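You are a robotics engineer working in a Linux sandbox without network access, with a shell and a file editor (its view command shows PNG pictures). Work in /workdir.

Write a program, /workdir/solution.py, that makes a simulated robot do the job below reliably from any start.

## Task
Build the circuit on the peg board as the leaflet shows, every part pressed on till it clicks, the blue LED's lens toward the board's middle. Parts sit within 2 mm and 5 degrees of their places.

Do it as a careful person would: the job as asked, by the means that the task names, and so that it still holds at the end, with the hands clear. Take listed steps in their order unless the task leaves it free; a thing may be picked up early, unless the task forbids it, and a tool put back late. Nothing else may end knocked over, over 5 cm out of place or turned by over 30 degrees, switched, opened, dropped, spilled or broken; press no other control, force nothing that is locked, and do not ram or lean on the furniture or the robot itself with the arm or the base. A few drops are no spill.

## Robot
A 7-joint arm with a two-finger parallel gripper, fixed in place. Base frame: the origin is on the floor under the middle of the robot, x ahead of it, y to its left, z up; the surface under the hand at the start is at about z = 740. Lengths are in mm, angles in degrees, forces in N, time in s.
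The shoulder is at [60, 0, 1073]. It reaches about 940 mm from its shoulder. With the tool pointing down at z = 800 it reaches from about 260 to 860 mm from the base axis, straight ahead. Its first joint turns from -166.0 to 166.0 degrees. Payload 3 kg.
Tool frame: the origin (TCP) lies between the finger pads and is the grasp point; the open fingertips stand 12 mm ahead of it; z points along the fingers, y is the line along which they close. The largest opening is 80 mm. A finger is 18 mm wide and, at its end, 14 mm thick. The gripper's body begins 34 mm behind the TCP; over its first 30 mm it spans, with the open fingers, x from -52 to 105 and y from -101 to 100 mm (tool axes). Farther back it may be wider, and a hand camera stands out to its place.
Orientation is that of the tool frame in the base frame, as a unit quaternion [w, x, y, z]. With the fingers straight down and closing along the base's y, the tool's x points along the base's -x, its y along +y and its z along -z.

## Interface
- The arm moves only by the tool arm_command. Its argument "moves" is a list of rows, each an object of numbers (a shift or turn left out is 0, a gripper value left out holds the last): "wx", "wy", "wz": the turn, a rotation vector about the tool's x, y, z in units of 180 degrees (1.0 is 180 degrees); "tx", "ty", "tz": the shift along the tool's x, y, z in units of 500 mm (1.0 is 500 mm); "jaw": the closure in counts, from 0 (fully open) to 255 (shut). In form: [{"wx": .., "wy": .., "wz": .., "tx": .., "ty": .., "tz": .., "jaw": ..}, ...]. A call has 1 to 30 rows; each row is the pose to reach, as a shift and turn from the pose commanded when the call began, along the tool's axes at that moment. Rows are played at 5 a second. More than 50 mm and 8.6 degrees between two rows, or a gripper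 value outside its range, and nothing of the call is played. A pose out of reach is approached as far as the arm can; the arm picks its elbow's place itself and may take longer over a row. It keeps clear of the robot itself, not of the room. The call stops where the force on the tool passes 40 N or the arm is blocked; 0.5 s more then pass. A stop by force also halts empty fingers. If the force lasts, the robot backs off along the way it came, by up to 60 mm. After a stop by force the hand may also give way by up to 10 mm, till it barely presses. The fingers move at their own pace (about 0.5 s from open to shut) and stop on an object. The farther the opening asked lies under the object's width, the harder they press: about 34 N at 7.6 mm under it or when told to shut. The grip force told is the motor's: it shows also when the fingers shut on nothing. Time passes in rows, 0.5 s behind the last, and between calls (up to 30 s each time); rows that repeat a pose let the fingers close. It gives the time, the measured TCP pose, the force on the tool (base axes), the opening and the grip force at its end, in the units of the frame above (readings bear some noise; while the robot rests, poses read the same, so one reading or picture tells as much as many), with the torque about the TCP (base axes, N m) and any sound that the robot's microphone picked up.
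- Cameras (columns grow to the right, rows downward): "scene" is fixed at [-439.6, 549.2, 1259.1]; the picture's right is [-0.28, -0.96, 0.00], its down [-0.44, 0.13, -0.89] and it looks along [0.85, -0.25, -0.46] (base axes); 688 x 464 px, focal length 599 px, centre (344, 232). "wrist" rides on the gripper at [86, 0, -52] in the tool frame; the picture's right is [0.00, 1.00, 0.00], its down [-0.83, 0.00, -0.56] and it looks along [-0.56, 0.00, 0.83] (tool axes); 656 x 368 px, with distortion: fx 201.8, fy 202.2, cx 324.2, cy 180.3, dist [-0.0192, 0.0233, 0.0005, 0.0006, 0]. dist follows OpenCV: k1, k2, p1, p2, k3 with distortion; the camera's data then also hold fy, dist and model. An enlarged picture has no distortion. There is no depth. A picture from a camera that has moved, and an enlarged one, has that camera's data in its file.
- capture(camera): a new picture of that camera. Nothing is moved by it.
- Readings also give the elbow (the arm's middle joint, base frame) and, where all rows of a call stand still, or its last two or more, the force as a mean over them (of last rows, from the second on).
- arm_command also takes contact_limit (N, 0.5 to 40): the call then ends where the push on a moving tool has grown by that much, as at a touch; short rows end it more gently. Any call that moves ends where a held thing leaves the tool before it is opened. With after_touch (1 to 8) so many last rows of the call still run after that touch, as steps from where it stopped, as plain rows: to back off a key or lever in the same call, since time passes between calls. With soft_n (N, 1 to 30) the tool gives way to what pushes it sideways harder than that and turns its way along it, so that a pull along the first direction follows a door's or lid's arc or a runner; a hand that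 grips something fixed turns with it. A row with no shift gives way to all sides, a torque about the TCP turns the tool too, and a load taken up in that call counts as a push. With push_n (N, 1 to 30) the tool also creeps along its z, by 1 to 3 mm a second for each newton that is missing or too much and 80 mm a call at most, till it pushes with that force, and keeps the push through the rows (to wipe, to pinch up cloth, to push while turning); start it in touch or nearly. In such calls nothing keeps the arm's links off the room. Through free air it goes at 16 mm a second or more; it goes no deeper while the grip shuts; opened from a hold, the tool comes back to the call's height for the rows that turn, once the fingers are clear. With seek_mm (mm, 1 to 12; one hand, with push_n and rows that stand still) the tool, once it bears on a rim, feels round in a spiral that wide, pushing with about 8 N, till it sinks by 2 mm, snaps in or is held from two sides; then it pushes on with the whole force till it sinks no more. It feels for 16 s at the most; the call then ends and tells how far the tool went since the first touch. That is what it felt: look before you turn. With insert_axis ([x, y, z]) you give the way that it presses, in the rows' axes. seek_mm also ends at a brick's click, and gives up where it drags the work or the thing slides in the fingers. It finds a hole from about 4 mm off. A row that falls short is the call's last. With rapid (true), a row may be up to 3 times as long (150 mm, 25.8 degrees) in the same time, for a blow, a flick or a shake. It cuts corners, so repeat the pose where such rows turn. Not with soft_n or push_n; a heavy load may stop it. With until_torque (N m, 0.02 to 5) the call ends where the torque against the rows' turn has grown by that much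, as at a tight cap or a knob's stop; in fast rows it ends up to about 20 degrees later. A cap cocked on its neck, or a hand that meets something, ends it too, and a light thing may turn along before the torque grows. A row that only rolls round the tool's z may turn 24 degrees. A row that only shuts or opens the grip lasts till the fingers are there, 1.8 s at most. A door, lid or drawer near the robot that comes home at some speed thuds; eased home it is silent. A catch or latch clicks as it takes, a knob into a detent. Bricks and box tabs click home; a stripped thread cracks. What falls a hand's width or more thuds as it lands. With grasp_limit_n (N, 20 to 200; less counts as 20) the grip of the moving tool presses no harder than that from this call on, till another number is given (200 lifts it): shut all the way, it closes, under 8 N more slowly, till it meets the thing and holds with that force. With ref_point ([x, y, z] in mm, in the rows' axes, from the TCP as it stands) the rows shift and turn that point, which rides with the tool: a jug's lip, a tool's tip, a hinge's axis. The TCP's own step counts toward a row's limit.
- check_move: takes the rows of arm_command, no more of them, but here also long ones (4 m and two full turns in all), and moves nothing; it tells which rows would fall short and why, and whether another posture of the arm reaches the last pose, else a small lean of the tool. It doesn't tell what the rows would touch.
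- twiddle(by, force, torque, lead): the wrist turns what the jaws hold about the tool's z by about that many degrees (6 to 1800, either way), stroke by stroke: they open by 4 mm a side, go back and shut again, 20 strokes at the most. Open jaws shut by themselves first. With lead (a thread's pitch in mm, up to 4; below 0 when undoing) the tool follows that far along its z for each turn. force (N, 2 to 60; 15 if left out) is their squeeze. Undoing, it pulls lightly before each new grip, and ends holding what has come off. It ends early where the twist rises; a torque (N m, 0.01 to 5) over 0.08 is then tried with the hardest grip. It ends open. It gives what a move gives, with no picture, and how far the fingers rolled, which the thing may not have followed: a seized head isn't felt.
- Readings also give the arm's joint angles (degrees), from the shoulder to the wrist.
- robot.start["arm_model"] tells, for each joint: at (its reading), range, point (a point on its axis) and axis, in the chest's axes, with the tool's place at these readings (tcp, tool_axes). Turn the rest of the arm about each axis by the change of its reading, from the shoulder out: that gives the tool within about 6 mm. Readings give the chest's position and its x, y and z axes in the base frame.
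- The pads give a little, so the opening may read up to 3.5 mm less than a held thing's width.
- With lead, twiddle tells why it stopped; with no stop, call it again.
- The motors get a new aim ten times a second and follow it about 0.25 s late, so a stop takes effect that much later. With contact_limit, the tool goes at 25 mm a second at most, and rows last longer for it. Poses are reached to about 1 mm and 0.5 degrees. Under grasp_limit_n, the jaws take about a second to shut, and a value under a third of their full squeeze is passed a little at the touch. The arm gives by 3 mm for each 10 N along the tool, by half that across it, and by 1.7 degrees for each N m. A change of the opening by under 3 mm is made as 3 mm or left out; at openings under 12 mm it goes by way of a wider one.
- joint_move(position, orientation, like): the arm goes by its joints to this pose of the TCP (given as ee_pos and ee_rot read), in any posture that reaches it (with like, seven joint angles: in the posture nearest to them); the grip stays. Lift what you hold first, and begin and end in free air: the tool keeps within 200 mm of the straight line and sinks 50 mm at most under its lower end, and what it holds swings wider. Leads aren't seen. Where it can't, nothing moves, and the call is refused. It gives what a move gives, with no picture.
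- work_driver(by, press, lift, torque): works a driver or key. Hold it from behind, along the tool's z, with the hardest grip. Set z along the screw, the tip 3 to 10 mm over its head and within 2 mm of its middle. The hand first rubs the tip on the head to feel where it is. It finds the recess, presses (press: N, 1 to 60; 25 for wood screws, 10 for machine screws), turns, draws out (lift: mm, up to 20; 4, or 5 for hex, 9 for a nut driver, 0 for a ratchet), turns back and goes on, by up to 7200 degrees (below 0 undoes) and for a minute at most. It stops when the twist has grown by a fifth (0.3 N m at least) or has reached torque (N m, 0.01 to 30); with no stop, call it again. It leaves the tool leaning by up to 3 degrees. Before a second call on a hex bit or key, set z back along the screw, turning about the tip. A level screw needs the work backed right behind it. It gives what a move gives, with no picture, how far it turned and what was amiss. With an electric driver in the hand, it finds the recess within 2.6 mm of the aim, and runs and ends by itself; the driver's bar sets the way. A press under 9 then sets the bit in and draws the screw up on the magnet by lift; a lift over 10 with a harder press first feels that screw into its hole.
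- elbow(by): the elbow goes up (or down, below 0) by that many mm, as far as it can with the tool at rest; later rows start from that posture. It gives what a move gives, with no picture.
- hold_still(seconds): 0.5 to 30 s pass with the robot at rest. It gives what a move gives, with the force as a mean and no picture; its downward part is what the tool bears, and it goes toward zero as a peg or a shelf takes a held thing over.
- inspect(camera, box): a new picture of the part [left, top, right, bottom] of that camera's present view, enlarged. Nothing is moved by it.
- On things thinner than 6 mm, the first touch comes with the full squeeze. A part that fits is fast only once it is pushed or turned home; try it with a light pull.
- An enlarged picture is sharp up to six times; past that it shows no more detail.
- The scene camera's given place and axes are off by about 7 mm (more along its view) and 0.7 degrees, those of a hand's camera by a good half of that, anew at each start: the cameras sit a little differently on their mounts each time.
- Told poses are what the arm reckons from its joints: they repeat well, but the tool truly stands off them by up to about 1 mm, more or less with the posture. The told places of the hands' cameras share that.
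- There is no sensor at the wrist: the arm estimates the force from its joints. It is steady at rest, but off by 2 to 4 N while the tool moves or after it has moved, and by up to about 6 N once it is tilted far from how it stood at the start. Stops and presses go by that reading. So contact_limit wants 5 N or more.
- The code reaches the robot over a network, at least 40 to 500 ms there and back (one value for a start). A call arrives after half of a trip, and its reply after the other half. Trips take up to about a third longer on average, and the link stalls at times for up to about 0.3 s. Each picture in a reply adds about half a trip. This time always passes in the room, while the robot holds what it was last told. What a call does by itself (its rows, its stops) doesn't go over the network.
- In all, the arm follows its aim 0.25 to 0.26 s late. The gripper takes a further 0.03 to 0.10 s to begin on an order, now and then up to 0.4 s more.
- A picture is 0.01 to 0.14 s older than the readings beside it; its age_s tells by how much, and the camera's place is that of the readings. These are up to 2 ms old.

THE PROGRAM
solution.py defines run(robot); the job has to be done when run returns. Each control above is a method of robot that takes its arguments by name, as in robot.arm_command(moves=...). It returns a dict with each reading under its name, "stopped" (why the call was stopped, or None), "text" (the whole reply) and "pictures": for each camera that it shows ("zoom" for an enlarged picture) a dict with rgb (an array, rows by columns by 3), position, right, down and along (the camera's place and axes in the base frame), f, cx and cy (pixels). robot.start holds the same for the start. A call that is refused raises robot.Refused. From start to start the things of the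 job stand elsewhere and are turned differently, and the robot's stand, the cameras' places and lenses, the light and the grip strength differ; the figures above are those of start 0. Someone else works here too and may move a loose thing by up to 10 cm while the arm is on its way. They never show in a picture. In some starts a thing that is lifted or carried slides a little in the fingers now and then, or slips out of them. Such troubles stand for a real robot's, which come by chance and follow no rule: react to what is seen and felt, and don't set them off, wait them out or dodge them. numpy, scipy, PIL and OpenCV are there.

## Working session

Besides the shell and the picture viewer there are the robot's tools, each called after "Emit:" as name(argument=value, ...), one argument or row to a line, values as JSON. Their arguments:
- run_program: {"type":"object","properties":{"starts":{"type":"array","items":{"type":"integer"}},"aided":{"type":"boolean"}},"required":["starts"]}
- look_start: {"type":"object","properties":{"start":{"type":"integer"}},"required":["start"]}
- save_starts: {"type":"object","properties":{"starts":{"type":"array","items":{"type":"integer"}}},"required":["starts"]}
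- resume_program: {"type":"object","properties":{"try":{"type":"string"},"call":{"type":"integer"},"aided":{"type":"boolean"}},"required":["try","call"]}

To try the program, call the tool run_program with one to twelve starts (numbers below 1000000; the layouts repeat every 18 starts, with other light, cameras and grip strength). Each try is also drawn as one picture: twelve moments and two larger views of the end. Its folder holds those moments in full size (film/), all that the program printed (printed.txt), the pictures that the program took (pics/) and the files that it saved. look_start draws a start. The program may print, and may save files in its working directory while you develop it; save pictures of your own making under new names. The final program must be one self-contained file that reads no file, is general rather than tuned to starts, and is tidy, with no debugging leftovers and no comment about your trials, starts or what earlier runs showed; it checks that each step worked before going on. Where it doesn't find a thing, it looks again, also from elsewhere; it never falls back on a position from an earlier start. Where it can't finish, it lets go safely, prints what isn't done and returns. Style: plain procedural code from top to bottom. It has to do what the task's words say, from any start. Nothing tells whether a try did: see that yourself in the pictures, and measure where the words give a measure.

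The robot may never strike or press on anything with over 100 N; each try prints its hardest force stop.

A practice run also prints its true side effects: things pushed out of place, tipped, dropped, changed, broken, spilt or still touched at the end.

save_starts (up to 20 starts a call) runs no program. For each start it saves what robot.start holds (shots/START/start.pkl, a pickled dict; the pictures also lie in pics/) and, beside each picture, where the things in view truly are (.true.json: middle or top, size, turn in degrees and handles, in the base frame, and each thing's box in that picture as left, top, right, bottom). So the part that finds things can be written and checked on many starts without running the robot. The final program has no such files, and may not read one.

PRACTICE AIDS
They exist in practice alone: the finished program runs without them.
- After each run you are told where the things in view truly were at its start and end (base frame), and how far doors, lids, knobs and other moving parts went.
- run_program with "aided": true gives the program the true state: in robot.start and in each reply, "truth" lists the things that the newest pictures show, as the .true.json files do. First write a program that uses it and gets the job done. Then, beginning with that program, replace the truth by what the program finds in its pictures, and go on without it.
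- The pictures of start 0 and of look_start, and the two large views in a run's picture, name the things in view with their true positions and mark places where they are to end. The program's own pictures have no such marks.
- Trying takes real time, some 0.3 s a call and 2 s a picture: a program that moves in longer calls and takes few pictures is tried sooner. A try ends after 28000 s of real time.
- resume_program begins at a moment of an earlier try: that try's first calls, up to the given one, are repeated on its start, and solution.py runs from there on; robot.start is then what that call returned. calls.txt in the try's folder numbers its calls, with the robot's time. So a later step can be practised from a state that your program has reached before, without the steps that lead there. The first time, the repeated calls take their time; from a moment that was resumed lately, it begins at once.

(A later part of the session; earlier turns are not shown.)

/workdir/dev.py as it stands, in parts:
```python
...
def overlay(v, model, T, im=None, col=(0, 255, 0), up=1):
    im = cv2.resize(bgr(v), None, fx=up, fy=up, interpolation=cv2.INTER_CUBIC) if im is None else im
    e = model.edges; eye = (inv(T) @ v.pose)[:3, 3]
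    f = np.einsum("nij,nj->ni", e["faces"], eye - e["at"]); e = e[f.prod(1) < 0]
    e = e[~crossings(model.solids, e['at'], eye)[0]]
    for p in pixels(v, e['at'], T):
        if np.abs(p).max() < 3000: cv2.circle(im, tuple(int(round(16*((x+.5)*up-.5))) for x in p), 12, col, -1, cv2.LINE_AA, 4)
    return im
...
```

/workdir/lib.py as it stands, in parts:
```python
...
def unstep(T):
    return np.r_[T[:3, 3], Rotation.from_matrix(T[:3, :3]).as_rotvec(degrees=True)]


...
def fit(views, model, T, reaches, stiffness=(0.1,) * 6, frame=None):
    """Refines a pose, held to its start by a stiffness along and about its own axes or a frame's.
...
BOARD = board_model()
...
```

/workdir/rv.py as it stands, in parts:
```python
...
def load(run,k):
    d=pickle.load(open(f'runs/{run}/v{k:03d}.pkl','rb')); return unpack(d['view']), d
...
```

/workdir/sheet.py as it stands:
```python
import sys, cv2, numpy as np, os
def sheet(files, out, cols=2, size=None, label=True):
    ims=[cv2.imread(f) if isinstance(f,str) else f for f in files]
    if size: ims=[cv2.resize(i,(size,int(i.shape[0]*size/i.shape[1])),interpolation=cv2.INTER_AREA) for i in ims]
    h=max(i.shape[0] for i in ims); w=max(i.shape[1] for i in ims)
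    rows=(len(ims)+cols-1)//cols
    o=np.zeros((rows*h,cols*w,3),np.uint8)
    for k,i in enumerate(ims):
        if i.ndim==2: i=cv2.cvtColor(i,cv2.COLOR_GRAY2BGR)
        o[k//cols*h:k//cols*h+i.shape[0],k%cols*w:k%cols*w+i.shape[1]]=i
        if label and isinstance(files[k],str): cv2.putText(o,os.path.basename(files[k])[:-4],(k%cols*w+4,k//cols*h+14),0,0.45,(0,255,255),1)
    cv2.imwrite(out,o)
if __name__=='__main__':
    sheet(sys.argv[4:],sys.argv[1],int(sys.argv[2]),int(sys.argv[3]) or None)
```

```bash
cd /workdir && cat odd.py && python odd.py 021 | cut -c1-220 | head -150; cat runs/021_start28/log.txt | cut -c1-200; cat runs/021_start28/printed.txt | head
```

```text
import sys,re,glob
for tag in sys.argv[1:]:
  for d in sorted(glob.glob(f'runs/{tag}*'),key=lambda d:(d[:8],int(d.split('start')[1]))):
    txt=open(f'{d}/log.txt').read(); print('#####',d[5:],txt.split('\n')[-2].split()[0],'s',open(f'{d}/printed.txt').read()[-300:].strip())
    blocks=re.split(r'\n(?=\d+ == )',txt); last=None
    for b in blocks:
        L=[l for l in b.split('\n') if l]
        ck=re.search(r'check (\S+)',b)
        normal='== direct' in L[0] and not re.search(r'fail|not placed|travel|follow|slid\?|stock|no room|searched|STOP|hover 0\.[0-5]',b) and b.count('in hand')==1 and ck and float(ck[1])>.5
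        if normal: continue
        keep=[l for l in L if not re.search(r' board 0\.[6-9]| board 1\.0| gripped |truth|set down True None| hover (0\.[6-9]|1\.0)|unwind|elbow|check (0\.[5-9]|1\.0)|press \S+ snap None',l)]
        t=' | '.join(re.sub(r'\s+',' ',l if i==0 else l.split(' ',1)[1]).replace('[ ','[').replace(' ]',']').replace('. ',' ').replace('.]',']').replace('-stud link','').replace('== ','') for i,l in enumerate(keep))
        if t: print(t[:600])
##### 021_start21 1783 s Not done: lamp T7-V7, capacitor R5-R7, capacitor T7-T9
138 stock 20 of 20 clutter 0 grounds 3 lacking {}
146 direct battery T2-R2 [655 399 754] 0.0 67.8 |  in hand 1.0 [-0.17 0.17 -0.01] [-0.31 -0.01 0.08] | press 2.3 None [-1.1 -1.2 5.7] 0.3 | STOP stopped in row 13: the force on the tool passed its limit at 40 N (the [559
1061 transfer resistor [602 -222 754] tilt 11 [0 1 0] [6 0 -2.1] 31.2 cost 3.1 lean 0 | landing [577.76 -222.83 754.33] tilt 0 lean 0
1185 transfer lamp [672 -182 757] tilt 106 [1 0 0] [0 0 9] 20.4 cost 29.9 lean 1 | landing [577.76 -222.83 757.68] tilt 106 lean 1
1233 transfer resistor [502 -390 751] tilt 6 [0 1 0] [-6 0 -2.1] 26.7 cost 2.7 lean 0 | descent failed None [-0.1 0.11 -1.81 0.1 -0.31 -0.3] [-0.47 0.56 -4.77 0.17 -0.5 -0.37] [-45 39 2 114 -3 28 -142] | landing [472.21 
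1345 transfer two [399 389 753] tilt 9 [0 1 0] [0 0 -2.1] 22.0 cost 3.4 lean 0 | landing [443.63 361.71 753.89] tilt 0 lean 0
1447 transfer lamp [577 -224 758] tilt 101 [1 0 0] [0 0 9] 20.4 cost 13.2 lean 44 | hover 0.37 [0.35 -0.02 0.04] [3] | hover 0.0 [0 0 0] [4] | searched board [] | stock 3 of 3 clutter 0 grounds 3 lacking {}
1491 transfer lamp [577 -224 758] tilt 101 [1 0 0] [0 0 9] 20.4 cost 17.2 lean 44 | hover 0.43 [0.3 0.05 0.02] [5] | hover 0.0 [0 -0 0] [6] | searched board [] | stock 3 of 3 clutter 0 grounds 3 lacking {}
1537 transfer lamp [577 -224 758] tilt 101 [1 0 0] [0 0 12] 20.4 cost 16.0 lean 38 | hover 0.47 [0.28 0.03 -0.02] [7] | hover 0.0 [0 0 0] [8] | searched board [] | stock 3 of 3 clutter 0 grounds 3 lacking {}
1586 transfer lamp [577 -224 758] tilt 101 [1 0 0] [0 0 12] 20.4 cost 20.0 lean 38 | hover 0.46 [0.41 -0.01 0.02] [9] | hover 0.0 [0 0 -0] [10] | searched board [] | stock 3 of 3 clutter 0 grounds 3 lacking {}
1632 transfer lamp [577 -224 758] tilt 101 [1 0 0] [0 0 9] 20.4 cost 21.2 lean 44 | hover 0.47 [0.03 0.04 0.01] [11] | hover 0.0 [0 0 -0] [12] | searched board [] | stock 3 of 3 clutter 0 grounds 3 lacking {}
1673 transfer lamp [577 -224 758] tilt 101 [1 0 0] [0 0 -2.1] 80 cost 23.2 lean 50 | hover 0.39 [0.42 0.06 0.01] [13] | hover 0.0 [0 0 -0] [14] | searched board [] | stock 3 of 3 clutter 0 grounds 3 lacking {}
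1710 transfer lamp [577 -224 758] tilt 101 [1 0 0] [0 0 9] 20.4 cost 25.2 lean 44 | hover 0.43 [0.09 0.07 0.03] [15] | hover 0.0 [0 0 0] [16] | searched board [] | stock 3 of 3 clutter 0 grounds 3 lacking {}
1750 transfer lamp [577 -224 758] tilt 101 [1 0 0] [0 0 12] 20.4 cost 25.5 lean 38 | hover 0.48 [0.3 -0 -0.01] [17] | hover 0.0 [0 -0 -0] [18] | searched board [] | stock 3 of 3 clutter 0 grounds 3 lacking {}
##### 021_start25 1926 s The circuit is built.
145 stock 20 of 20 clutter 0 grounds 3 lacking {}
437 direct three R5-T5 [216 601 754] 0.0 22.0 |  in hand 0.99 [-0.21 -0.64 -1.28] [-5.44 -0.08 -0.28] | press 10.3 None [-0.4 -0.9 18.2] 0.4 | press 16.7 None [-1.5 -1.7 30.2] 0.4 |  in hand 0.96 [-0.32 -0.15 0.23] [-5.3
676 direct two Q2-R2 [359 674 754] 0.0 22.0 |  in hand 0.98 [0.87 -0.75 -1.7] [-6.08 -0.13 -0.08] | STOP stopped in row 10: the force on the tool passed its limit at 40 N (the [482.43 526.46 779.48] [-1.46 0.26 -13.71] [
1245 direct LED V5-T5 [633 250 753] 0.0 31.2 |  in hand 0.92 [0.37 -0.09 -1.53] [6.1 0.23 0.01] | press 10.3 None [-1.9 -2 23.7] 1.1 | press 14.0 None [-1.8 -2.4 30.6] 0.8 |  in hand 0.96 [0.36 0.24 -0.23] [7.01 0 0.02] 
1391 transfer lamp [713 357 757] tilt 116 [1 0 0] [0 0 12] 20.4 cost 31.3 lean 0 | landing [660.16 243.13 761.07] tilt 116 lean 1 | set down True stopped in row 6: the force on the tool changed by 11.0 [-0.77 -0.58 -0.43
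1438 transfer motor [791 300 756] tilt 104 [1 0 0] [0 0 17] 28.8 cost 30.1 lean 0 | landing [603.94 186.22 762.03] tilt 104 lean 0
1486 transfer two [327 552 751] tilt 11 [0 1 0] [-6 0 -2.1] 22.0 cost 1.7 lean 0 | landing [261.87 614.03 754.77] tilt 3 lean 9
1598 transfer lamp [660 242 758] tilt 105 [1 0 0] [0 0 12] 20.4 cost 11.8 lean 34 | landing [671.4 254.52 754.7] tilt 15 lean 56
1707 transfer motor [602 183 758] tilt 90 [1 0 0] [0 0 17] 28.8 cost 7.1 lean 50 | landing [615.18 197.6 754.16] tilt 0 lean 40
Not done: battery T2-R2, two-stud link P2-Q2, two-stud link U2-V2, six-stud link P4-P9, six-stud link V4-V9, three-stud link R5-T5, three-stud link R7-T7, three-stud link R9-T9, two-stud link Q2-R2, two-stud link T2-U2, switch P2-P4, fuse V2-V4, resistor P5-R5, resistor P7-R7, resistor T9-V9, LED V5-T5, lamp T7-V7, motor P9-R9, capacitor R5-R7, capacitor T7-T9Traceback (most recent call last):
  File "/workdir/odd.py", line 4, in <module>
    txt=open(f'{d}/log.txt').read(); print('#####',d[5:],txt.split('\n')[-2].split()[0],'s',open(f'{d}/printed.txt').read()[-300:].strip())
        ~~~~^^^^^^^^^^^^^^^^
FileNotFoundError: [Errno 2] No such file or directory: 'runs/021_start28/log.txt'
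cat: runs/021_start28/log.txt: No such file or directory
```

View /workdir/runs/021_start28/film.png

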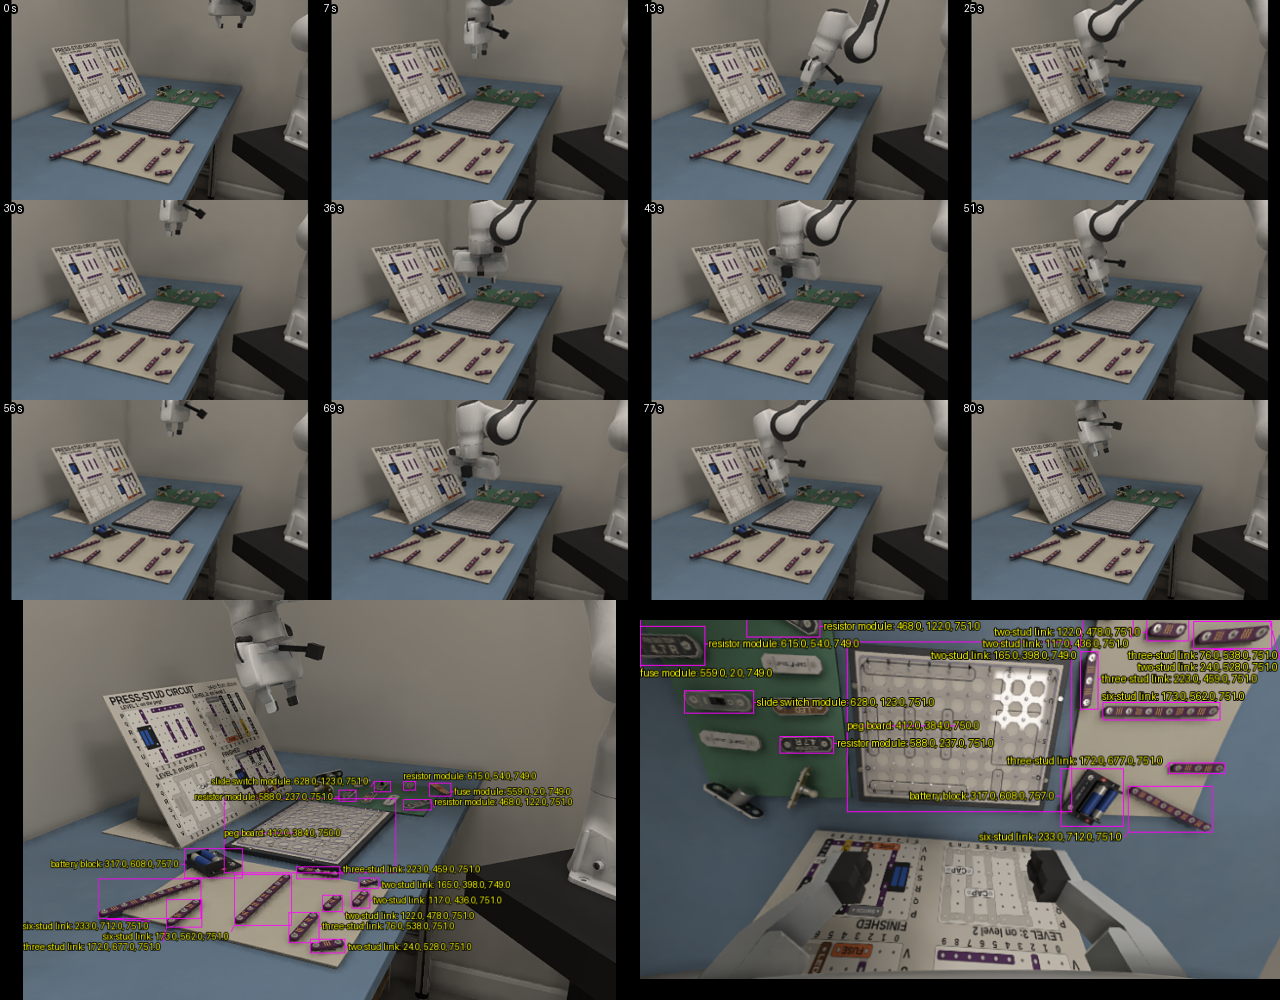

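```bash
cd /workdir && cat dev.py rv.py mk.sh; ls runs/021_start28 | head -40; cat runs/021_start28/calls.txt | cut -c1-120 | head -30
```

```text
import pickle as _pickle, time as _time
np.set_printoptions(precision=2, suppress=True, linewidth=200)
def pack(v):
    d = dict(vars(v)); d['image'] = cv2.imencode('.png', v.image[..., :3].astype(np.uint8))[1]; d['clear'] = np.packbits(v.clear > .5)
    return {k: d[k] for k in ('told', 'pose', 'f', 'image', 'centre', 'clear', 'tool', 'opening') if k in d}
def unpack(d):
    v = SimpleNamespace(**d); rgb = cv2.imdecode(v.image, 1); h, w = rgb.shape[:2]
    v.image = np.dstack([rgb, np.zeros((h, w))]).astype(np.float32); v.clear = np.unpackbits(v.clear)[:h*w].reshape(h, w).astype(np.float32); return v
def dump(name, obj): _pickle.dump(obj, open(name + '.pkl', 'wb'))
def bgr(v): return v.image[..., 2::-1].clip(0, 255).astype(np.uint8).copy()
def overlay(v, model, T, im=None, col=(0, 255, 0), up=1):
    im = cv2.resize(bgr(v), None, fx=up, fy=up, interpolation=cv2.INTER_CUBIC) if im is None else im
    e = model.edges; eye = (inv(T) @ v.pose)[:3, 3]
    f = np.einsum("nij,nj->ni", e["faces"], eye - e["at"]); e = e[f.prod(1) < 0]
    e = e[~crossings(model.solids, e['at'], eye)[0]]
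    for p in pixels(v, e['at'], T):
        if np.abs(p).max() < 3000: cv2.circle(im, tuple(int(round(16*((x+.5)*up-.5))) for x in p), 12, col, -1, cv2.LINE_AA, 4)
    return im
_LOG = dict(n=0, k=0, t0=_time.time())
def note(*a, pic=None):
    txt = ' '.join(str(np.round(x, 2)) if isinstance(x, (np.ndarray, list)) and np.asarray(x).dtype.kind == 'f' else str(x) for x in a)
    if pic is not None:
        _LOG['n'] += 1; txt += f" [{_LOG['n']}]"
        cv2.imwrite(f"o{_LOG['n']:03d}.jpg", overlay(*pic))
    with open('log.txt', 'a') as f: f.write(f"{_time.time() - _LOG['t0']:.0f} {txt}\n")
_look = look
def look(job, points, zoom=6.0, past_load=True):
    v = _look(job, points, zoom, past_load); _LOG['k'] = _LOG.get('k', 0) + 1
    st = {k: getattr(job, k) for k in ('board', 'correction', 'table', 'plan', 'leaflet', 'grounds', 'white', 'clutter', 'tall', 'perches', 'failed', 'doubt', 'shift') if hasattr(job, k)}
    st['loose'] = [(p.kind.name, p.pose) for p in job.loose]; st['done'] = [p.name for p in job.done]; st['seats'] = [p.pose for p in job.done]
    dump(f"v{_LOG['k']:03d}", dict(view=pack(v), state=st, n=_LOG['n'], time=job.reading['time']))
    return v

_identify = identify
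def identify(job, views, frame, half, scale=0.5):
    n = len(job.loose); _identify(job, views, frame, half, scale)
    if _LOG['k']: open('scans.txt', 'a').write(repr((_LOG['k'] - len(views) + 1, len(views), frame.round(3).tolist(), [float(h) for h in half], [(p.kind.name, round(tilt_of(p.pose))) for p in job.loose[n:]])) + '\n')
from lib import *
import pickle, glob, sys
KINDS={k.name:k for k in (TWO,THREE,SIX,RESISTOR,SWITCH,FUSE,LED,CAPACITOR,LAMP,MOTOR,BATTERY)}
def load(run,k):
    d=pickle.load(open(f'runs/{run}/v{k:03d}.pkl','rb')); return unpack(d['view']), d
def job_at(run,k):
    v,d=load(run,k); s=int(run.split('start')[1])%18
    start=pickle.load(open(f'shots/{s}/start.pkl','rb'))
    job=new_job(SimpleNamespace(start=start)); st=dict(d['state'])
    st['loose']=[SimpleNamespace(kind=KINDS[n],pose=T) for n,T in st['loose']]
    st['done']=[p for p in places_of_circuit() if p.name in st['done']]
    for p in st['done']:
        if 'seats' in st: p.pose=st['seats'][d['state']['done'].index(p.name)]
    job.todo=[p for p in job.todo if p.name not in [q.name for q in st['done']]]
    vars(job).update(st); job.aim=v.tool; job.shift=np.zeros(3)
    return job,v
def listing(run,a=1,b=999):
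    for f in sorted(glob.glob(f'runs/{run}/v*.pkl'))[a-1:b]:
        d=pickle.load(open(f,'rb')); print(f[-7:-4],'n',d['n'],'t',round(d['time']),'f',round(d['view']['f']),d['view']['tool'][:3,3].round(),len(d['state']['loose']),len(d['state']['done']))
if __name__=='__main__': listing(sys.argv[1],int(sys.argv[2]),int(sys.argv[3]))
#!/bin/bash
# ./mk.sh: lib.py + solution.py with logging; ./mk.sh final: the clean program
cd /workdir
cat src/[a-y]*.py dev.py > lib.py
if [ "$1" = final ]; then cat src/[a-y]*.py | grep -v '#dbg$' > solution.py; elif [ "$1" = dev ]; then cp lib.py solution.py; elif [ -n "$1" ]; then cat lib.py $1 > solution.py; fi
true
calls.txt
film
film.png
pics
printed.txt
solution.py
v001.pkl
v002.pkl
v003.pkl
v004.pkl
v005.pkl
v006.pkl
v007.pkl
v008.pkl
v009.pkl
v010.pkl
v011.pkl
v012.pkl
v013.pkl
v014.pkl
v015.pkl
v016.pkl
v017.pkl
v018.pkl
v019.pkl
v020.pkl
v021.pkl
1 3.8 s arm_command
2 3.9 s inspect
3 6.8 s arm_command
4 6.9 s inspect
5 9.8 s arm_command
6 9.9 s inspect
7 13.1 s arm_command
8 13.2 s inspect
9 16.7 s arm_command
10 16.7 s inspect
11 19.8 s arm_command
12 19.9 s inspect
13 24.8 s arm_command
14 26.0 s arm_command
15 26.1 s inspect
16 29.9 s arm_command
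17 30.0 s inspect
18 32.8 s arm_command
19 32.9 s inspect
20 35.8 s arm_command
21 35.9 s inspect
22 39.1 s arm_command
23 39.2 s inspect
24 42.8 s arm_command
25 42.9 s inspect
26 45.9 s arm_command
27 46.0 s inspect
28 51.0 s arm_command
29 52.1 s arm_command
30 52.2 s inspect
```

```bash
cd /workdir && cat > t27.py <<'E'
from rv import *
run=sys.argv[1]
ims=[]
for k in range(2,8):
    v,d=load(run,k)
    B=load(run,3)[1]['state']['board']
    T,share=fit([v],BOARD,B,(10,6,3,1.5,0.8))
    print(k,round(share,2),unstep(inv(B)@T),v.tool[:3,3])
    ims.append(cv2.resize(overlay(v,BOARD,T),(656,368)))
cv2.imwrite('view/a.jpg',np.vstack([np.hstack(ims[i:i+2]) for i in (0,2,4)]))
E
python t27.py 021_start28
```

```text
2 0.99 [ 0.  0.  0. -0.  0.  0.] [412.34 379.41 985.42]
3 0.98 [-9.12  0.31 -0.7  -0.16  0.59 -0.06] [420.81 372.86 884.52]
4 0.95 [-0.55  1.2  -2.5  -0.    0.04 -0.16] [386.28 351.04 868.1 ]
5 0.32 [ 0.9  -2.81  0.18  3.07  0.2  -1.52] [383.49 412.66 877.57]
6 0.38 [-6.29 -0.45  1.22  0.87  0.52  0.05] [357.3  360.55 872.57]
7 0.98 [-0.67  1.56  2.03 -0.06  0.05  0.11] [463.54 433.78 854.53]
```

View /workdir/view/a.jpg

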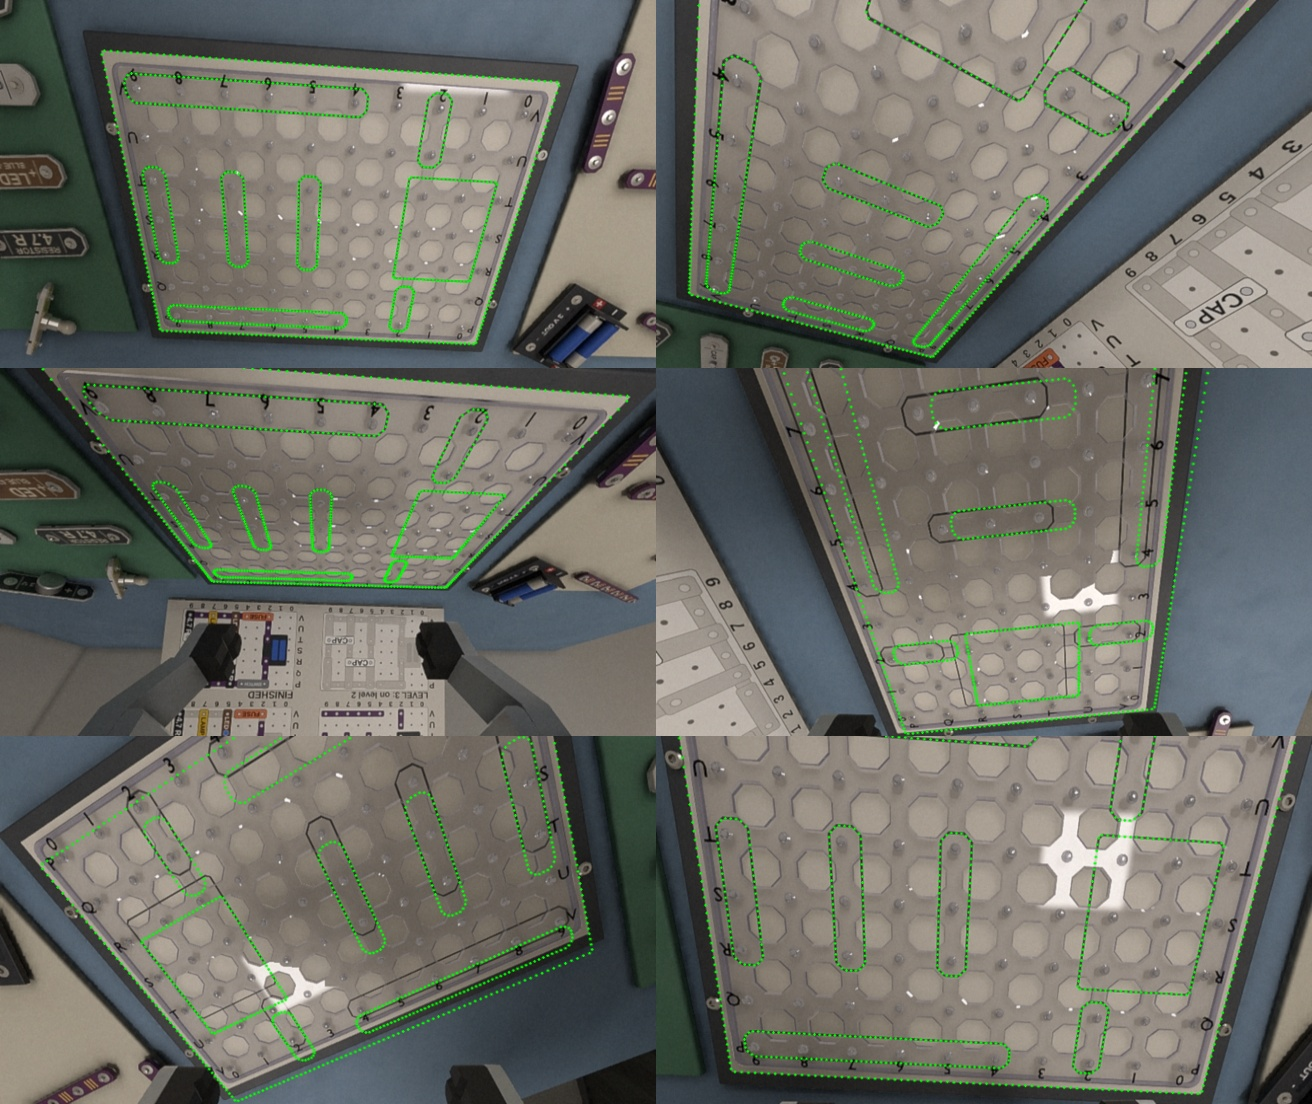

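```bash
cd /workdir && python sheet.py view/a.jpg 2 656 runs/021_start21/o003.jpg runs/021_start21/o007.jpg runs/021_start21/o013.jpg runs/021_start21/o004.jpg; sed -i 's/    txt=open/    if not glob.glob(f"{d}\/log.txt"): print("#####",d,"no log"); continue\n    txt=open/' odd.py; python odd.py 021_start29 | cut -c1-400;  python odd.py 021_start25 | cut -c1-700 | head -6
```

```text
##### 021_start29 1754 s The circuit is built.
149 stock 20 of 20 clutter 1 grounds 3 lacking {'motor': 1}
522 transfer battery [138 794 753] tilt 1 [1 0 0] [0 29 5] 67.8 cost 1.4 lean 10 | landing [-104.87 684.31 748.09] tilt 0 lean 10 | searched board [] | stock 13 of 13 clutter 0 grounds 3 lacking {}
622 direct battery T2-R2 [-105 684 747] 0.0 67.8 | hover 0.53 [0.25 1.57 -0.17] [1] |  in hand 0.97 [1.69 -0.28 -1.83] [0.24 -0.08 -0.23] | press 2.3 None [2.2 2.6 3.6] 0.5 | press 4.0 None [1.5 2.1 7.6] 0.4
1139 transfer LED [528 287 754] tilt 0 [1 0 0] [0 0 -2.1] 80 cost 12.6 lean 0 | landing [570.61 303.35 754.09] tilt 0 lean 1
1263 transfer lamp [626 384 758] tilt 106 [1 0 0] [0 0 12] 20.4 cost 12.7 lean 27 | landing [601.15 321.98 755.83] tilt 21 lean 58
1365 transfer resistor [453 183 751] tilt 6 [0 1 0] [13 0 -2.1] 31.2 cost 2.9 lean 1 | landing [565.41 174.46 754.09] tilt 0 lean 6 | set down True stopped in row 6: the force on the tool changed by 21.6 [0 -0.57 0.05] [14 34 4 120 -6 31 -2]
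1472 transfer motor [790 278 752] tilt 93 [1 0 0] [0 0 17] 28.8 cost 27.3 lean 0 | landing [601.15 321.98 758.17] tilt 93 lean 1 | STOP stopped in row 7: the held thing left the tool; the commanded pose is [617.85 322.32 822.31] [0.4 -0.72 -0.07] [0.7 1.4 1.1] 7 snap | travel stopped in row 7: the held thing left the tool; the commande [617.85 322.32 822.31] for [618.2 323.07 776.7] from [805.73 2
1535 transfer motor [592 324 759] tilt 91 [1 0 0] [0 0 17] 28.8 cost 7.2 lean 27 | landing [601.15 321.98 754.09] tilt 0 lean 64
##### 021_start25 1926 s The circuit is built.
145 stock 20 of 20 clutter 0 grounds 3 lacking {}
437 direct three R5-T5 [216 601 754] 0.0 22.0 |  in hand 0.99 [-0.21 -0.64 -1.28] [-5.44 -0.08 -0.28] | press 10.3 None [-0.4 -0.9 18.2] 0.4 | press 16.7 None [-1.5 -1.7 30.2] 0.4 |  in hand 0.96 [-0.32 -0.15 0.23] [-5.34 0.16 0.12]
676 direct two Q2-R2 [359 674 754] 0.0 22.0 |  in hand 0.98 [0.87 -0.75 -1.7] [-6.08 -0.13 -0.08] | STOP stopped in row 10: the force on the tool passed its limit at 40 N (the [482.43 526.46 779.48] [-1.46 0.26 -13.71] [-0.6 -2.6 2.8] 13  | press 10.3 stopped in row 10: the force o [-0.6 -2.6 2.8] 3.4 | press 10.3 None [-3.9 -8.6 25.4] 1.2 | press 13.1 None [-5.1 -8.3 30.5] 1.2 |  in hand 0.98 [0.23 -0.19 -0.16] [-6.58 0.09 0.03] | STOP stopped in row 9: the force on the tool passed its limit at 40 N (the [482.13 526.17 779.09] [-2.58 0.28 -13.16] [-0.4 -2.5 1.8] 13  | press 10.3 stopped in ro
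1245 direct LED V5-T5 [633 250 753] 0.0 31.2 |  in hand 0.92 [0.37 -0.09 -1.53] [6.1 0.23 0.01] | press 10.3 None [-1.9 -2 23.7] 1.1 | press 14.0 None [-1.8 -2.4 30.6] 0.8 |  in hand 0.96 [0.36 0.24 -0.23] [7.01 0 0.02] | press 10.3 None [-0.4 -0.5 23.8] 1.6 | press 13.9 None [0.2 -1.6 29.5] 1.1 |  in hand 0.92 [-0.19 0.2 -0.24] [5.19 0.28 -0.06] | press 10.3 None [-2.1 -2.8 21.2] 0.6 | STOP stopped in row 4: the force on the tool passed its limit at 40 N (the [470.38 397.57 778.72] [-3.18 -0.37 -18.08] [1.7 -2.4 1.3] 6  | press 15.2 stopped in row 4: the force on [1.7 -2.4 1.3] 2.9
1391 transfer lamp [713 357 757] tilt 116 [1 0 0] [0 0 12] 20.4 cost 31.3 lean 0 | landing [660.16 243.13 761.07] tilt 116 lean 1 | set down True stopped in row 6: the force on the tool changed by 11.0 [-0.77 -0.58 -0.43] [32 47 -11 98 14 37 -21]
```

View /workdir/view/a.jpg

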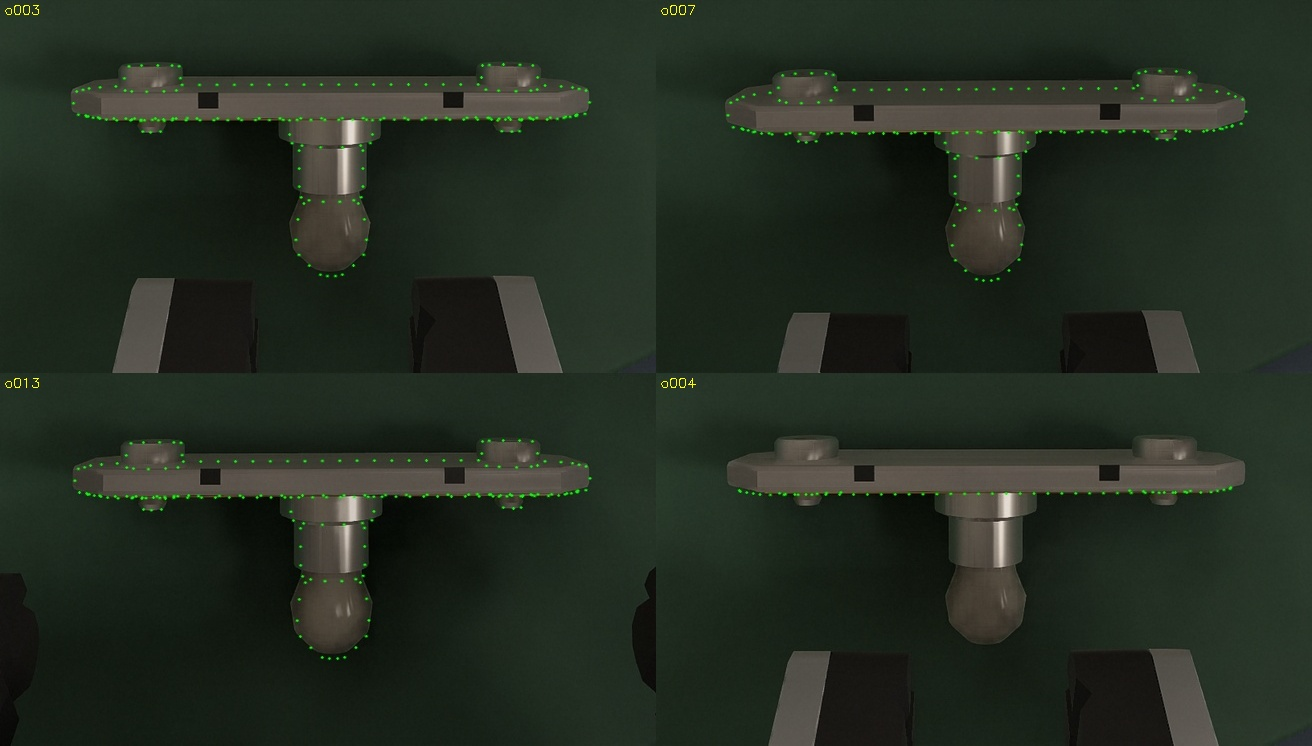

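```bash
cd /workdir && grep -v -E "board (0\.[6-9]|1\.0)" runs/021_start25/log.txt | sed -n '/direct three-stud link R5/,/direct three-stud link R7/p;/direct two-stud link Q2-R2/,/direct two-stud link T2/p;/direct LED/,/== transfer/p' | cut -c1-200; cat runs/02[01]*/log.txt | grep -E "in hand|truth|press" | awk '/in hand/{h=$0} /truth/{print h, "|", $0}' | sed 's/  */ /g' | awk '{print}' | python -c "
import sys,re
for l in sys.stdin:
    n=[float(x) for x in re.findall(r'-?\d+\.?\d*',l.split('in hand')[1].split('|')[0])]
    t=[float(x) for x in re.findall(r'-?\d+\.?\d*',l.split('truth')[1])]
    if abs(n[4])>2: print(n[:7],t)
"
```

```text
437 == direct three-stud link R5-T5 [216. 601. 754.] 0.0 22.0
442 hover 1.0 [-0.04  0.3   0.01]
453 gripped 12.2 27.9 [ 0.15 -0.    6.43]
469   in hand 0.99 [-0.21 -0.64 -1.28] [-5.44 -0.08 -0.28]
482 press 10.3  None [-0.4 -0.9 18.2] 0.4
486 press 16.7  None [-1.5 -1.7 30.2] 0.4
501   in hand 0.96 [-0.32 -0.15  0.23] [-5.34  0.16  0.12]
514 press 10.3 snap None [ 2.2 -1.  15.1] -0.4
517   truth [ 0.43  0.15 -0.25]
528   check 1.0 [ 0.04 -0.08 -0.62 -0.13] three-stud link R5-T5
528 == direct three-stud link R7-T7 [254. 457. 751.] 0.0 22.0
676 == direct two-stud link Q2-R2 [359. 674. 754.] 0.0 22.0
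683 hover 0.98 [-0.07  0.01  0.02]
700 gripped 12.2 27.5 [ 0.47 -0.    6.03]
717   in hand 0.98 [ 0.87 -0.75 -1.7 ] [-6.08 -0.13 -0.08]
729 STOP stopped in row 10: the force on the tool passed its limit at 40 N (the [482.43 526.46 779.48] [ -1.46   0.26 -13.71] [-0.6 -2.6  2.8] 13 
729 press 10.3  stopped in row 10: the force o [-0.6 -2.6  2.8] 3.4
736 press 10.3  None [-3.9 -8.6 25.4] 1.2
740 press 13.1  None [-5.1 -8.3 30.5] 1.2
754   in hand 0.98 [ 0.23 -0.19 -0.16] [-6.58  0.09  0.03]
762 STOP stopped in row 9: the force on the tool passed its limit at 40 N (the  [482.13 526.17 779.09] [ -2.58   0.28 -13.16] [-0.4 -2.5  1.8] 13 
762 press 10.3  stopped in row 9: the force on [-0.4 -2.5  1.8] 2.8
769 press 10.3  None [-3.6 -5.  24.1] 0.6
773 press 13.8  None [-4.2 -7.4 30.6] 0.6
787   in hand 0.98 [-0.21 -0.25  0.17] [-6.45  0.11 -0.02]
806 press 10.3  None [-1.6 -6.1 22.3] 0.6
810 press 14.7  None [-3.2 -6.6 29.8] 0.6
818 not placed 12.2 None [483. 526. 820.]
818 landing [318.09 670.95 754.72] tilt 0 lean 0
829 set down True stopped in row 6: the force on the tool changed by 12.2 [-0.06  0.29 -0.18] [71. 55. -3. 81.  4. 44. 23.]
842 == direct two-stud link Q2-R2 [318. 672. 754.] 0.0 22.0
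847 hover 0.98 [ 0.09  0.06 -0.02]
863 gripped 12.5 28.5 [0.27 0.   6.3 ]
881   in hand 0.96 [ 0.91 -0.42 -1.54] [-2.21 -0.16 -0.01]
897 press 10.3 snap None [-3.3 -6.8 19.6] 0.8
900   truth [-0.72  0.29  0.7 ]
914   check 1.0 [ 0.02  0.25 -0.23 -0.12] two-stud link Q2-R2
915 == direct switch P2-P4 [745. 150. 752.] 0.0 31.2
923 hover 0.99 [-0.19 -0.35 -0.04]
943 gripped 21.3 28.6 [ 0.08 -0.    7.74]
962   in hand 0.95 [ 0.18 -0.44 -0.17] [-2.3   0.26  0.06]
982 press 10.3 snap None [-0.7 -4.4 15.5] -0.6
986   truth [-0.32 -0.28 -0.15]
1001   check 0.96 [ 0.26 -0.21 -0.65 -0.  ] switch P2-P4
1001 == direct fuse V2-V4 [569. 133. 752.] 0.0 31.2
1007 hover 1.0 [-0.03 -0.32 -0.01]
1020 gripped 21.4 27.9 [0.47 0.   7.92]
1035   in hand 0.96 [-0.34 -0.31  0.04] [ 1.2   0.66 -0.61]
1053 press 10.3 snap None [ 0.8 -1.2 20.9] -0.6
1056   truth [ 0.2   0.15 -0.19]
1068   check 0.8 [ 0.54  0.16 -0.87  0.03] fuse V2-V4
1068 == direct resistor P5-R5 [672. 136. 754.] 0.0 31.2
1074 hover 0.99 [-0.23  0.29  0.  ]
1083 gripped 21.4 27.9 [ 0.3  -0.    6.73]
1099   in hand 0.98 [ 0.3  -0.17 -0.87] [ 3.58  0.03 -0.14]
1109 press 10.3 snap None [-3.3 -2.3 19.2] 0.1
1113   truth [-0.37  0.15  0.12]
1123   check 1.0 [-0.55 -0.16 -0.86 -0.12] resistor P5-R5
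1123 == direct resistor P7-R7 [671. 287. 754.] 0.0 31.2
1130 hover 0.98 [-0.31  0.13  0.02]
1138 gripped 21.4 27.5 [0.11 0.   6.54]
1157   in hand 0.96 [ 0.51 -0.16 -0.99] [3.5  0.17 0.01]
1170 press 10.3 snap None [-0.9 -0.8 18.2] -0.1
1173   truth [ 0.04 -0.18 -0.07]
1186   check 0.99 [-0.15  0.07 -0.35 -0.21] resistor P7-R7
1186 == direct resistor T9-V9 [529. 184. 752.] 0.0 31.2
1192 hover 1.0 [-0.04 -0.27 -0.01]
1202 gripped 21.3 27.9 [0.31 0.   7.49]
1214   in hand 0.94 [-0.11 -0.33  0.04] [1.02 0.   0.04]
1232 press 10.3 snap None [-3.  -2.5 19.1] -0.5
1235   truth [-0.36 -0.07  0.19]
1245   check 0.99 [-0.13 -0.07 -0.43 -0.09] resistor T9-V9
1245 == direct LED V5-T5 [633. 250. 753.] 0.0 31.2
1245 == direct LED V5-T5 [633. 250. 753.] 0.0 31.2
1251 hover 1.0 [0.28 0.03 0.07]
1251 hover 1.0 [0.28 0.03 0.07]
1264 gripped 21.4 28.1 [-0.26 -0.    6.82]
1264 gripped 21.4 28.1 [-0.26 -0.    6.82]
1278   in hand 0.92 [ 0.37 -0.09 -1.53] [6.1  0.23 0.01]
1278   in hand 0.92 [ 0.37 -0.09 -1.53] [6.1  0.23 0.01]
1295 press 10.3  None [-1.9 -2.  23.7] 1.1
1295 press 10.3  None [-1.9 -2.  23.7] 1.1
1300 press 14.0  None [-1.8 -2.4 30.6] 0.8
1300 press 14.0  None [-1.8 -2.4 30.6] 0.8
1312   in hand 0.96 [ 0.36  0.24 -0.23] [7.01 0.   0.02]
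1312   in hand 0.96 [ 0.36  0.24 -0.23] [7.01 0.   0.02]
1328 press 10.3  None [-0.4 -0.5 23.8] 1.6
1328 press 10.3  None [-0.4 -0.5 23.8] 1.6
1331 press 13.9  None [ 0.2 -1.6 29.5] 1.1
1331 press 13.9  None [ 0.2 -1.6 29.5] 1.1
1345   in hand 0.92 [-0.19  0.2  -0.24] [ 5.19  0.28 -0.06]
1345   in hand 0.92 [-0.19  0.2  -0.24] [ 5.19  0.28 -0.06]
1362 press 10.3  None [-2.1 -2.8 21.2] 0.6
1362 press 10.3  None [-2.1 -2.8 21.2] 0.6
1366 STOP stopped in row 4: the force on the tool passed its limit at 40 N (the  [470.38 397.57 778.72] [ -3.18  -0.37 -18.08] [ 1.7 -2.4  1.3] 6 
1366 STOP stopped in row 4: the force on the tool passed its limit at 40 N (the  [470.38 397.57 778.72] [ -3.18  -0.37 -18.08] [ 1.7 -2.4  1.3] 6 
1366 press 15.2  stopped in row 4: the force on [ 1.7 -2.4  1.3] 2.9
1366 press 15.2  stopped in row 4: the force on [ 1.7 -2.4  1.3] 2.9
1374 press 15.2 snap None [-1.6 -5.1 31.9] -2.2
1374 press 15.2 snap None [-1.6 -5.1 31.9] -2.2
1378   truth [ 0.25  0.21 -2.89]
1378   truth [ 0.25  0.21 -2.89]
1389   check 0.96 [-0.07  0.04 -0.2   0.21] LED V5-T5
1389   check 0.96 [-0.07  0.04 -0.2   0.21] LED V5-T5
1391 == transfer lamp [713. 357. 757.] tilt 116 [1. 0. 0.] [ 0.  0. 12.] 20.4 cost 31.3 lean 0
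1391 == transfer lamp [713. 357. 757.] tilt 116 [1. 0. 0.] [ 0.  0. 12.] 20.4 cost 31.3 lean 0
1397 hover 0.97 [-0.34  0.19 -0.1 ]
1412 gripped 11.0 28.1 [16.11  0.    4.1 ]
1415 landing [660.16 243.13 761.07] tilt 116 lean 1
1423 set down True stopped in row 6: the force on the tool changed by 11.0 [-0.77 -0.58 -0.43] [ 32.  47. -11.  98.  14.  37. -21.]
1438 == transfer motor [791. 300. 756.] tilt 104 [1. 0. 0.] [ 0.  0. 17.] 28.8 cost 30.1 lean 0
1448 hover 0.88 [-0.08  0.21  0.01]
1462 gripped 19.5 28.2 [16.04 -0.    3.25]
1465 landing [603.94 186.22 762.03] tilt 104 lean 0
1474 set down True None 19.5 [ 0.42 -0.29 -0.37] [ 25.  36.  -5. 118.   6.  26. -62.]
1486 == transfer two-stud link [327. 552. 751.] tilt 11 [0. 1. 0.] [-6.   0.  -2.1] 22.0 cost 1.7 lean 0
1493 hover 0.88 [ 0.51 -0.16 -0.08]
1506 gripped 12.3 27.9 [-6.42 -0.    7.81]
1511 landing [261.87 614.03 754.77] tilt 3 lean 9
1519 set down True None 12.3 [ 0.95 -0.19 -0.18] [ 88.  44. -15. 106.   5.  27.  65.]
1531 == direct two-stud link T2-U2 [260. 614. 754.] 0.0 22.0
[0.97, 0.06, -0.16, -0.63, -2.19, 0.0, -0.17] [-0.28, -0.12, -0.14]
[0.98, 0.34, 0.13, -1.27, 4.68, 0.1, -0.03] [-0.1, -0.1, -0.55]
[0.96, 0.21, 0.15, -1.68, 3.97, -0.14, -0.05] [-0.53, -0.38, 0.47]
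[1.0, 0.08, -0.0, -0.71, 3.16, -0.03, -0.03] [-0.13, -0.27, 0.21]
[1.0, -0.07, -0.0, -0.28, -2.44, 0.03, 0.02] [0.07, -0.41, 0.25]
[0.98, -0.02, 0.26, -1.03, 3.76, 0.01, 0.39] [-0.11, -0.26, -0.16]
[1.0, 0.11, -0.22, -0.84, -4.06, -0.06, 0.14] [-0.3, 0.23, 0.07]
[0.98, -0.5, -0.14, -0.58, -2.33, -0.01, 0.17] [0.42, -0.05, 0.48]
[0.93, 1.0, 0.23, -1.47, 2.9, -0.1, 0.07] [-0.58, 0.1, 0.79]
[1.0, 0.34, -0.23, -0.95, -3.89, 0.03, -0.21] [-0.51, 0.21, -0.02]
[0.96, -0.11, -0.18, -0.4, -4.1, 0.01, 0.01] [0.23, 0.49, 0.14]
[0.99, 0.18, -0.22, -0.67, -4.06, 0.03, -0.12] [-0.19, 0.16, -0.32]
[1.0, -0.07, 0.0, -0.2, -2.19, 0.04, 0.02] [-0.41, -0.15, 0.66]
[1.0, -0.57, 0.0, -1.52, -3.56, -0.14, 0.03] [0.35, -0.34, -0.1]
[0.98, 0.72, -0.1, -1.49, -3.39, -0.18, -0.05] [-0.58, 0.37, 0.19]
[0.95, 0.38, 0.2, -0.91, 3.07, -0.1, -0.02] [-0.12, 0.21, -0.21]
[0.98, 0.43, -0.17, -1.59, -4.8, -0.15, 0.3] [-0.43, 0.26, -0.03]
[0.97, 0.45, 0.17, -0.96, 2.04, 0.02, -0.13] [-0.05, -0.13, 0.06]
[0.97, 0.59, -0.14, -1.69, -5.07, -0.0, -0.0] [0.0, 0.38, 0.87]
[0.96, -0.32, -0.15, 0.23, -5.34, 0.16, 0.12] [0.43, 0.15, -0.25]
[0.96, 0.91, -0.42, -1.54, -2.21, -0.16, -0.01] [-0.72, 0.29, 0.7]
[0.95, 0.18, -0.44, -0.17, -2.3, 0.26, 0.06] [-0.32, -0.28, -0.15]
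[0.98, 0.3, -0.17, -0.87, 3.58, 0.03, -0.14] [-0.37, 0.15, 0.12]
[0.96, 0.51, -0.16, -0.99, 3.5, 0.17, 0.01] [0.04, -0.18, -0.07]
[0.92, -0.19, 0.2, -0.24, 5.19, 0.28, -0.06] [0.25, 0.21, -2.89]
[0.88, 0.34, -0.35, -0.84, -2.46, -0.06, -0.29] [-0.08, 0.11, 0.27]
[1.0, -0.97, -0.0, -0.71, 4.72, -0.03, -0.03] [0.58, -0.01, -0.18]
[0.96, 0.71, 0.13, -1.27, 2.32, -0.01, 0.05] [-0.0, -0.02, -0.31]
[0.97, 0.03, 0.05, -0.52, 2.37, 0.28, -0.01] [-0.29, -0.25, -0.27]
[0.97, 0.07, 0.01, -0.36, 2.69, 0.18, 0.2] [0.1, 0.14, -0.28]
[0.98, -0.2, 0.1, -0.81, 3.62, 0.24, -0.1] [-0.12, -0.27, -0.13]
[0.97, 0.24, -0.33, -1.28, -4.88, -0.05, -0.33] [-0.45, 0.25, -0.45]
[0.96, 0.33, -0.28, -1.19, -4.15, 0.02, 0.27] [-0.17, 0.04, -0.15]
[0.87, -0.44, 0.15, -1.02, 3.6, -0.01, -0.25] [-0.15, 0.22, -0.43]
[0.96, 0.17, 0.15, -1.2, 5.12, 0.01, -0.14] [-0.16, -0.1, -0.06]
[1.0, -0.76, -0.0, -0.0, 2.39, 0.07, -0.02] [0.2, -0.19, -0.56]
[1.0, 0.03, 0.0, -1.08, -6.71, -0.08, 0.05] [-0.2, 0.05, 0.05]
```

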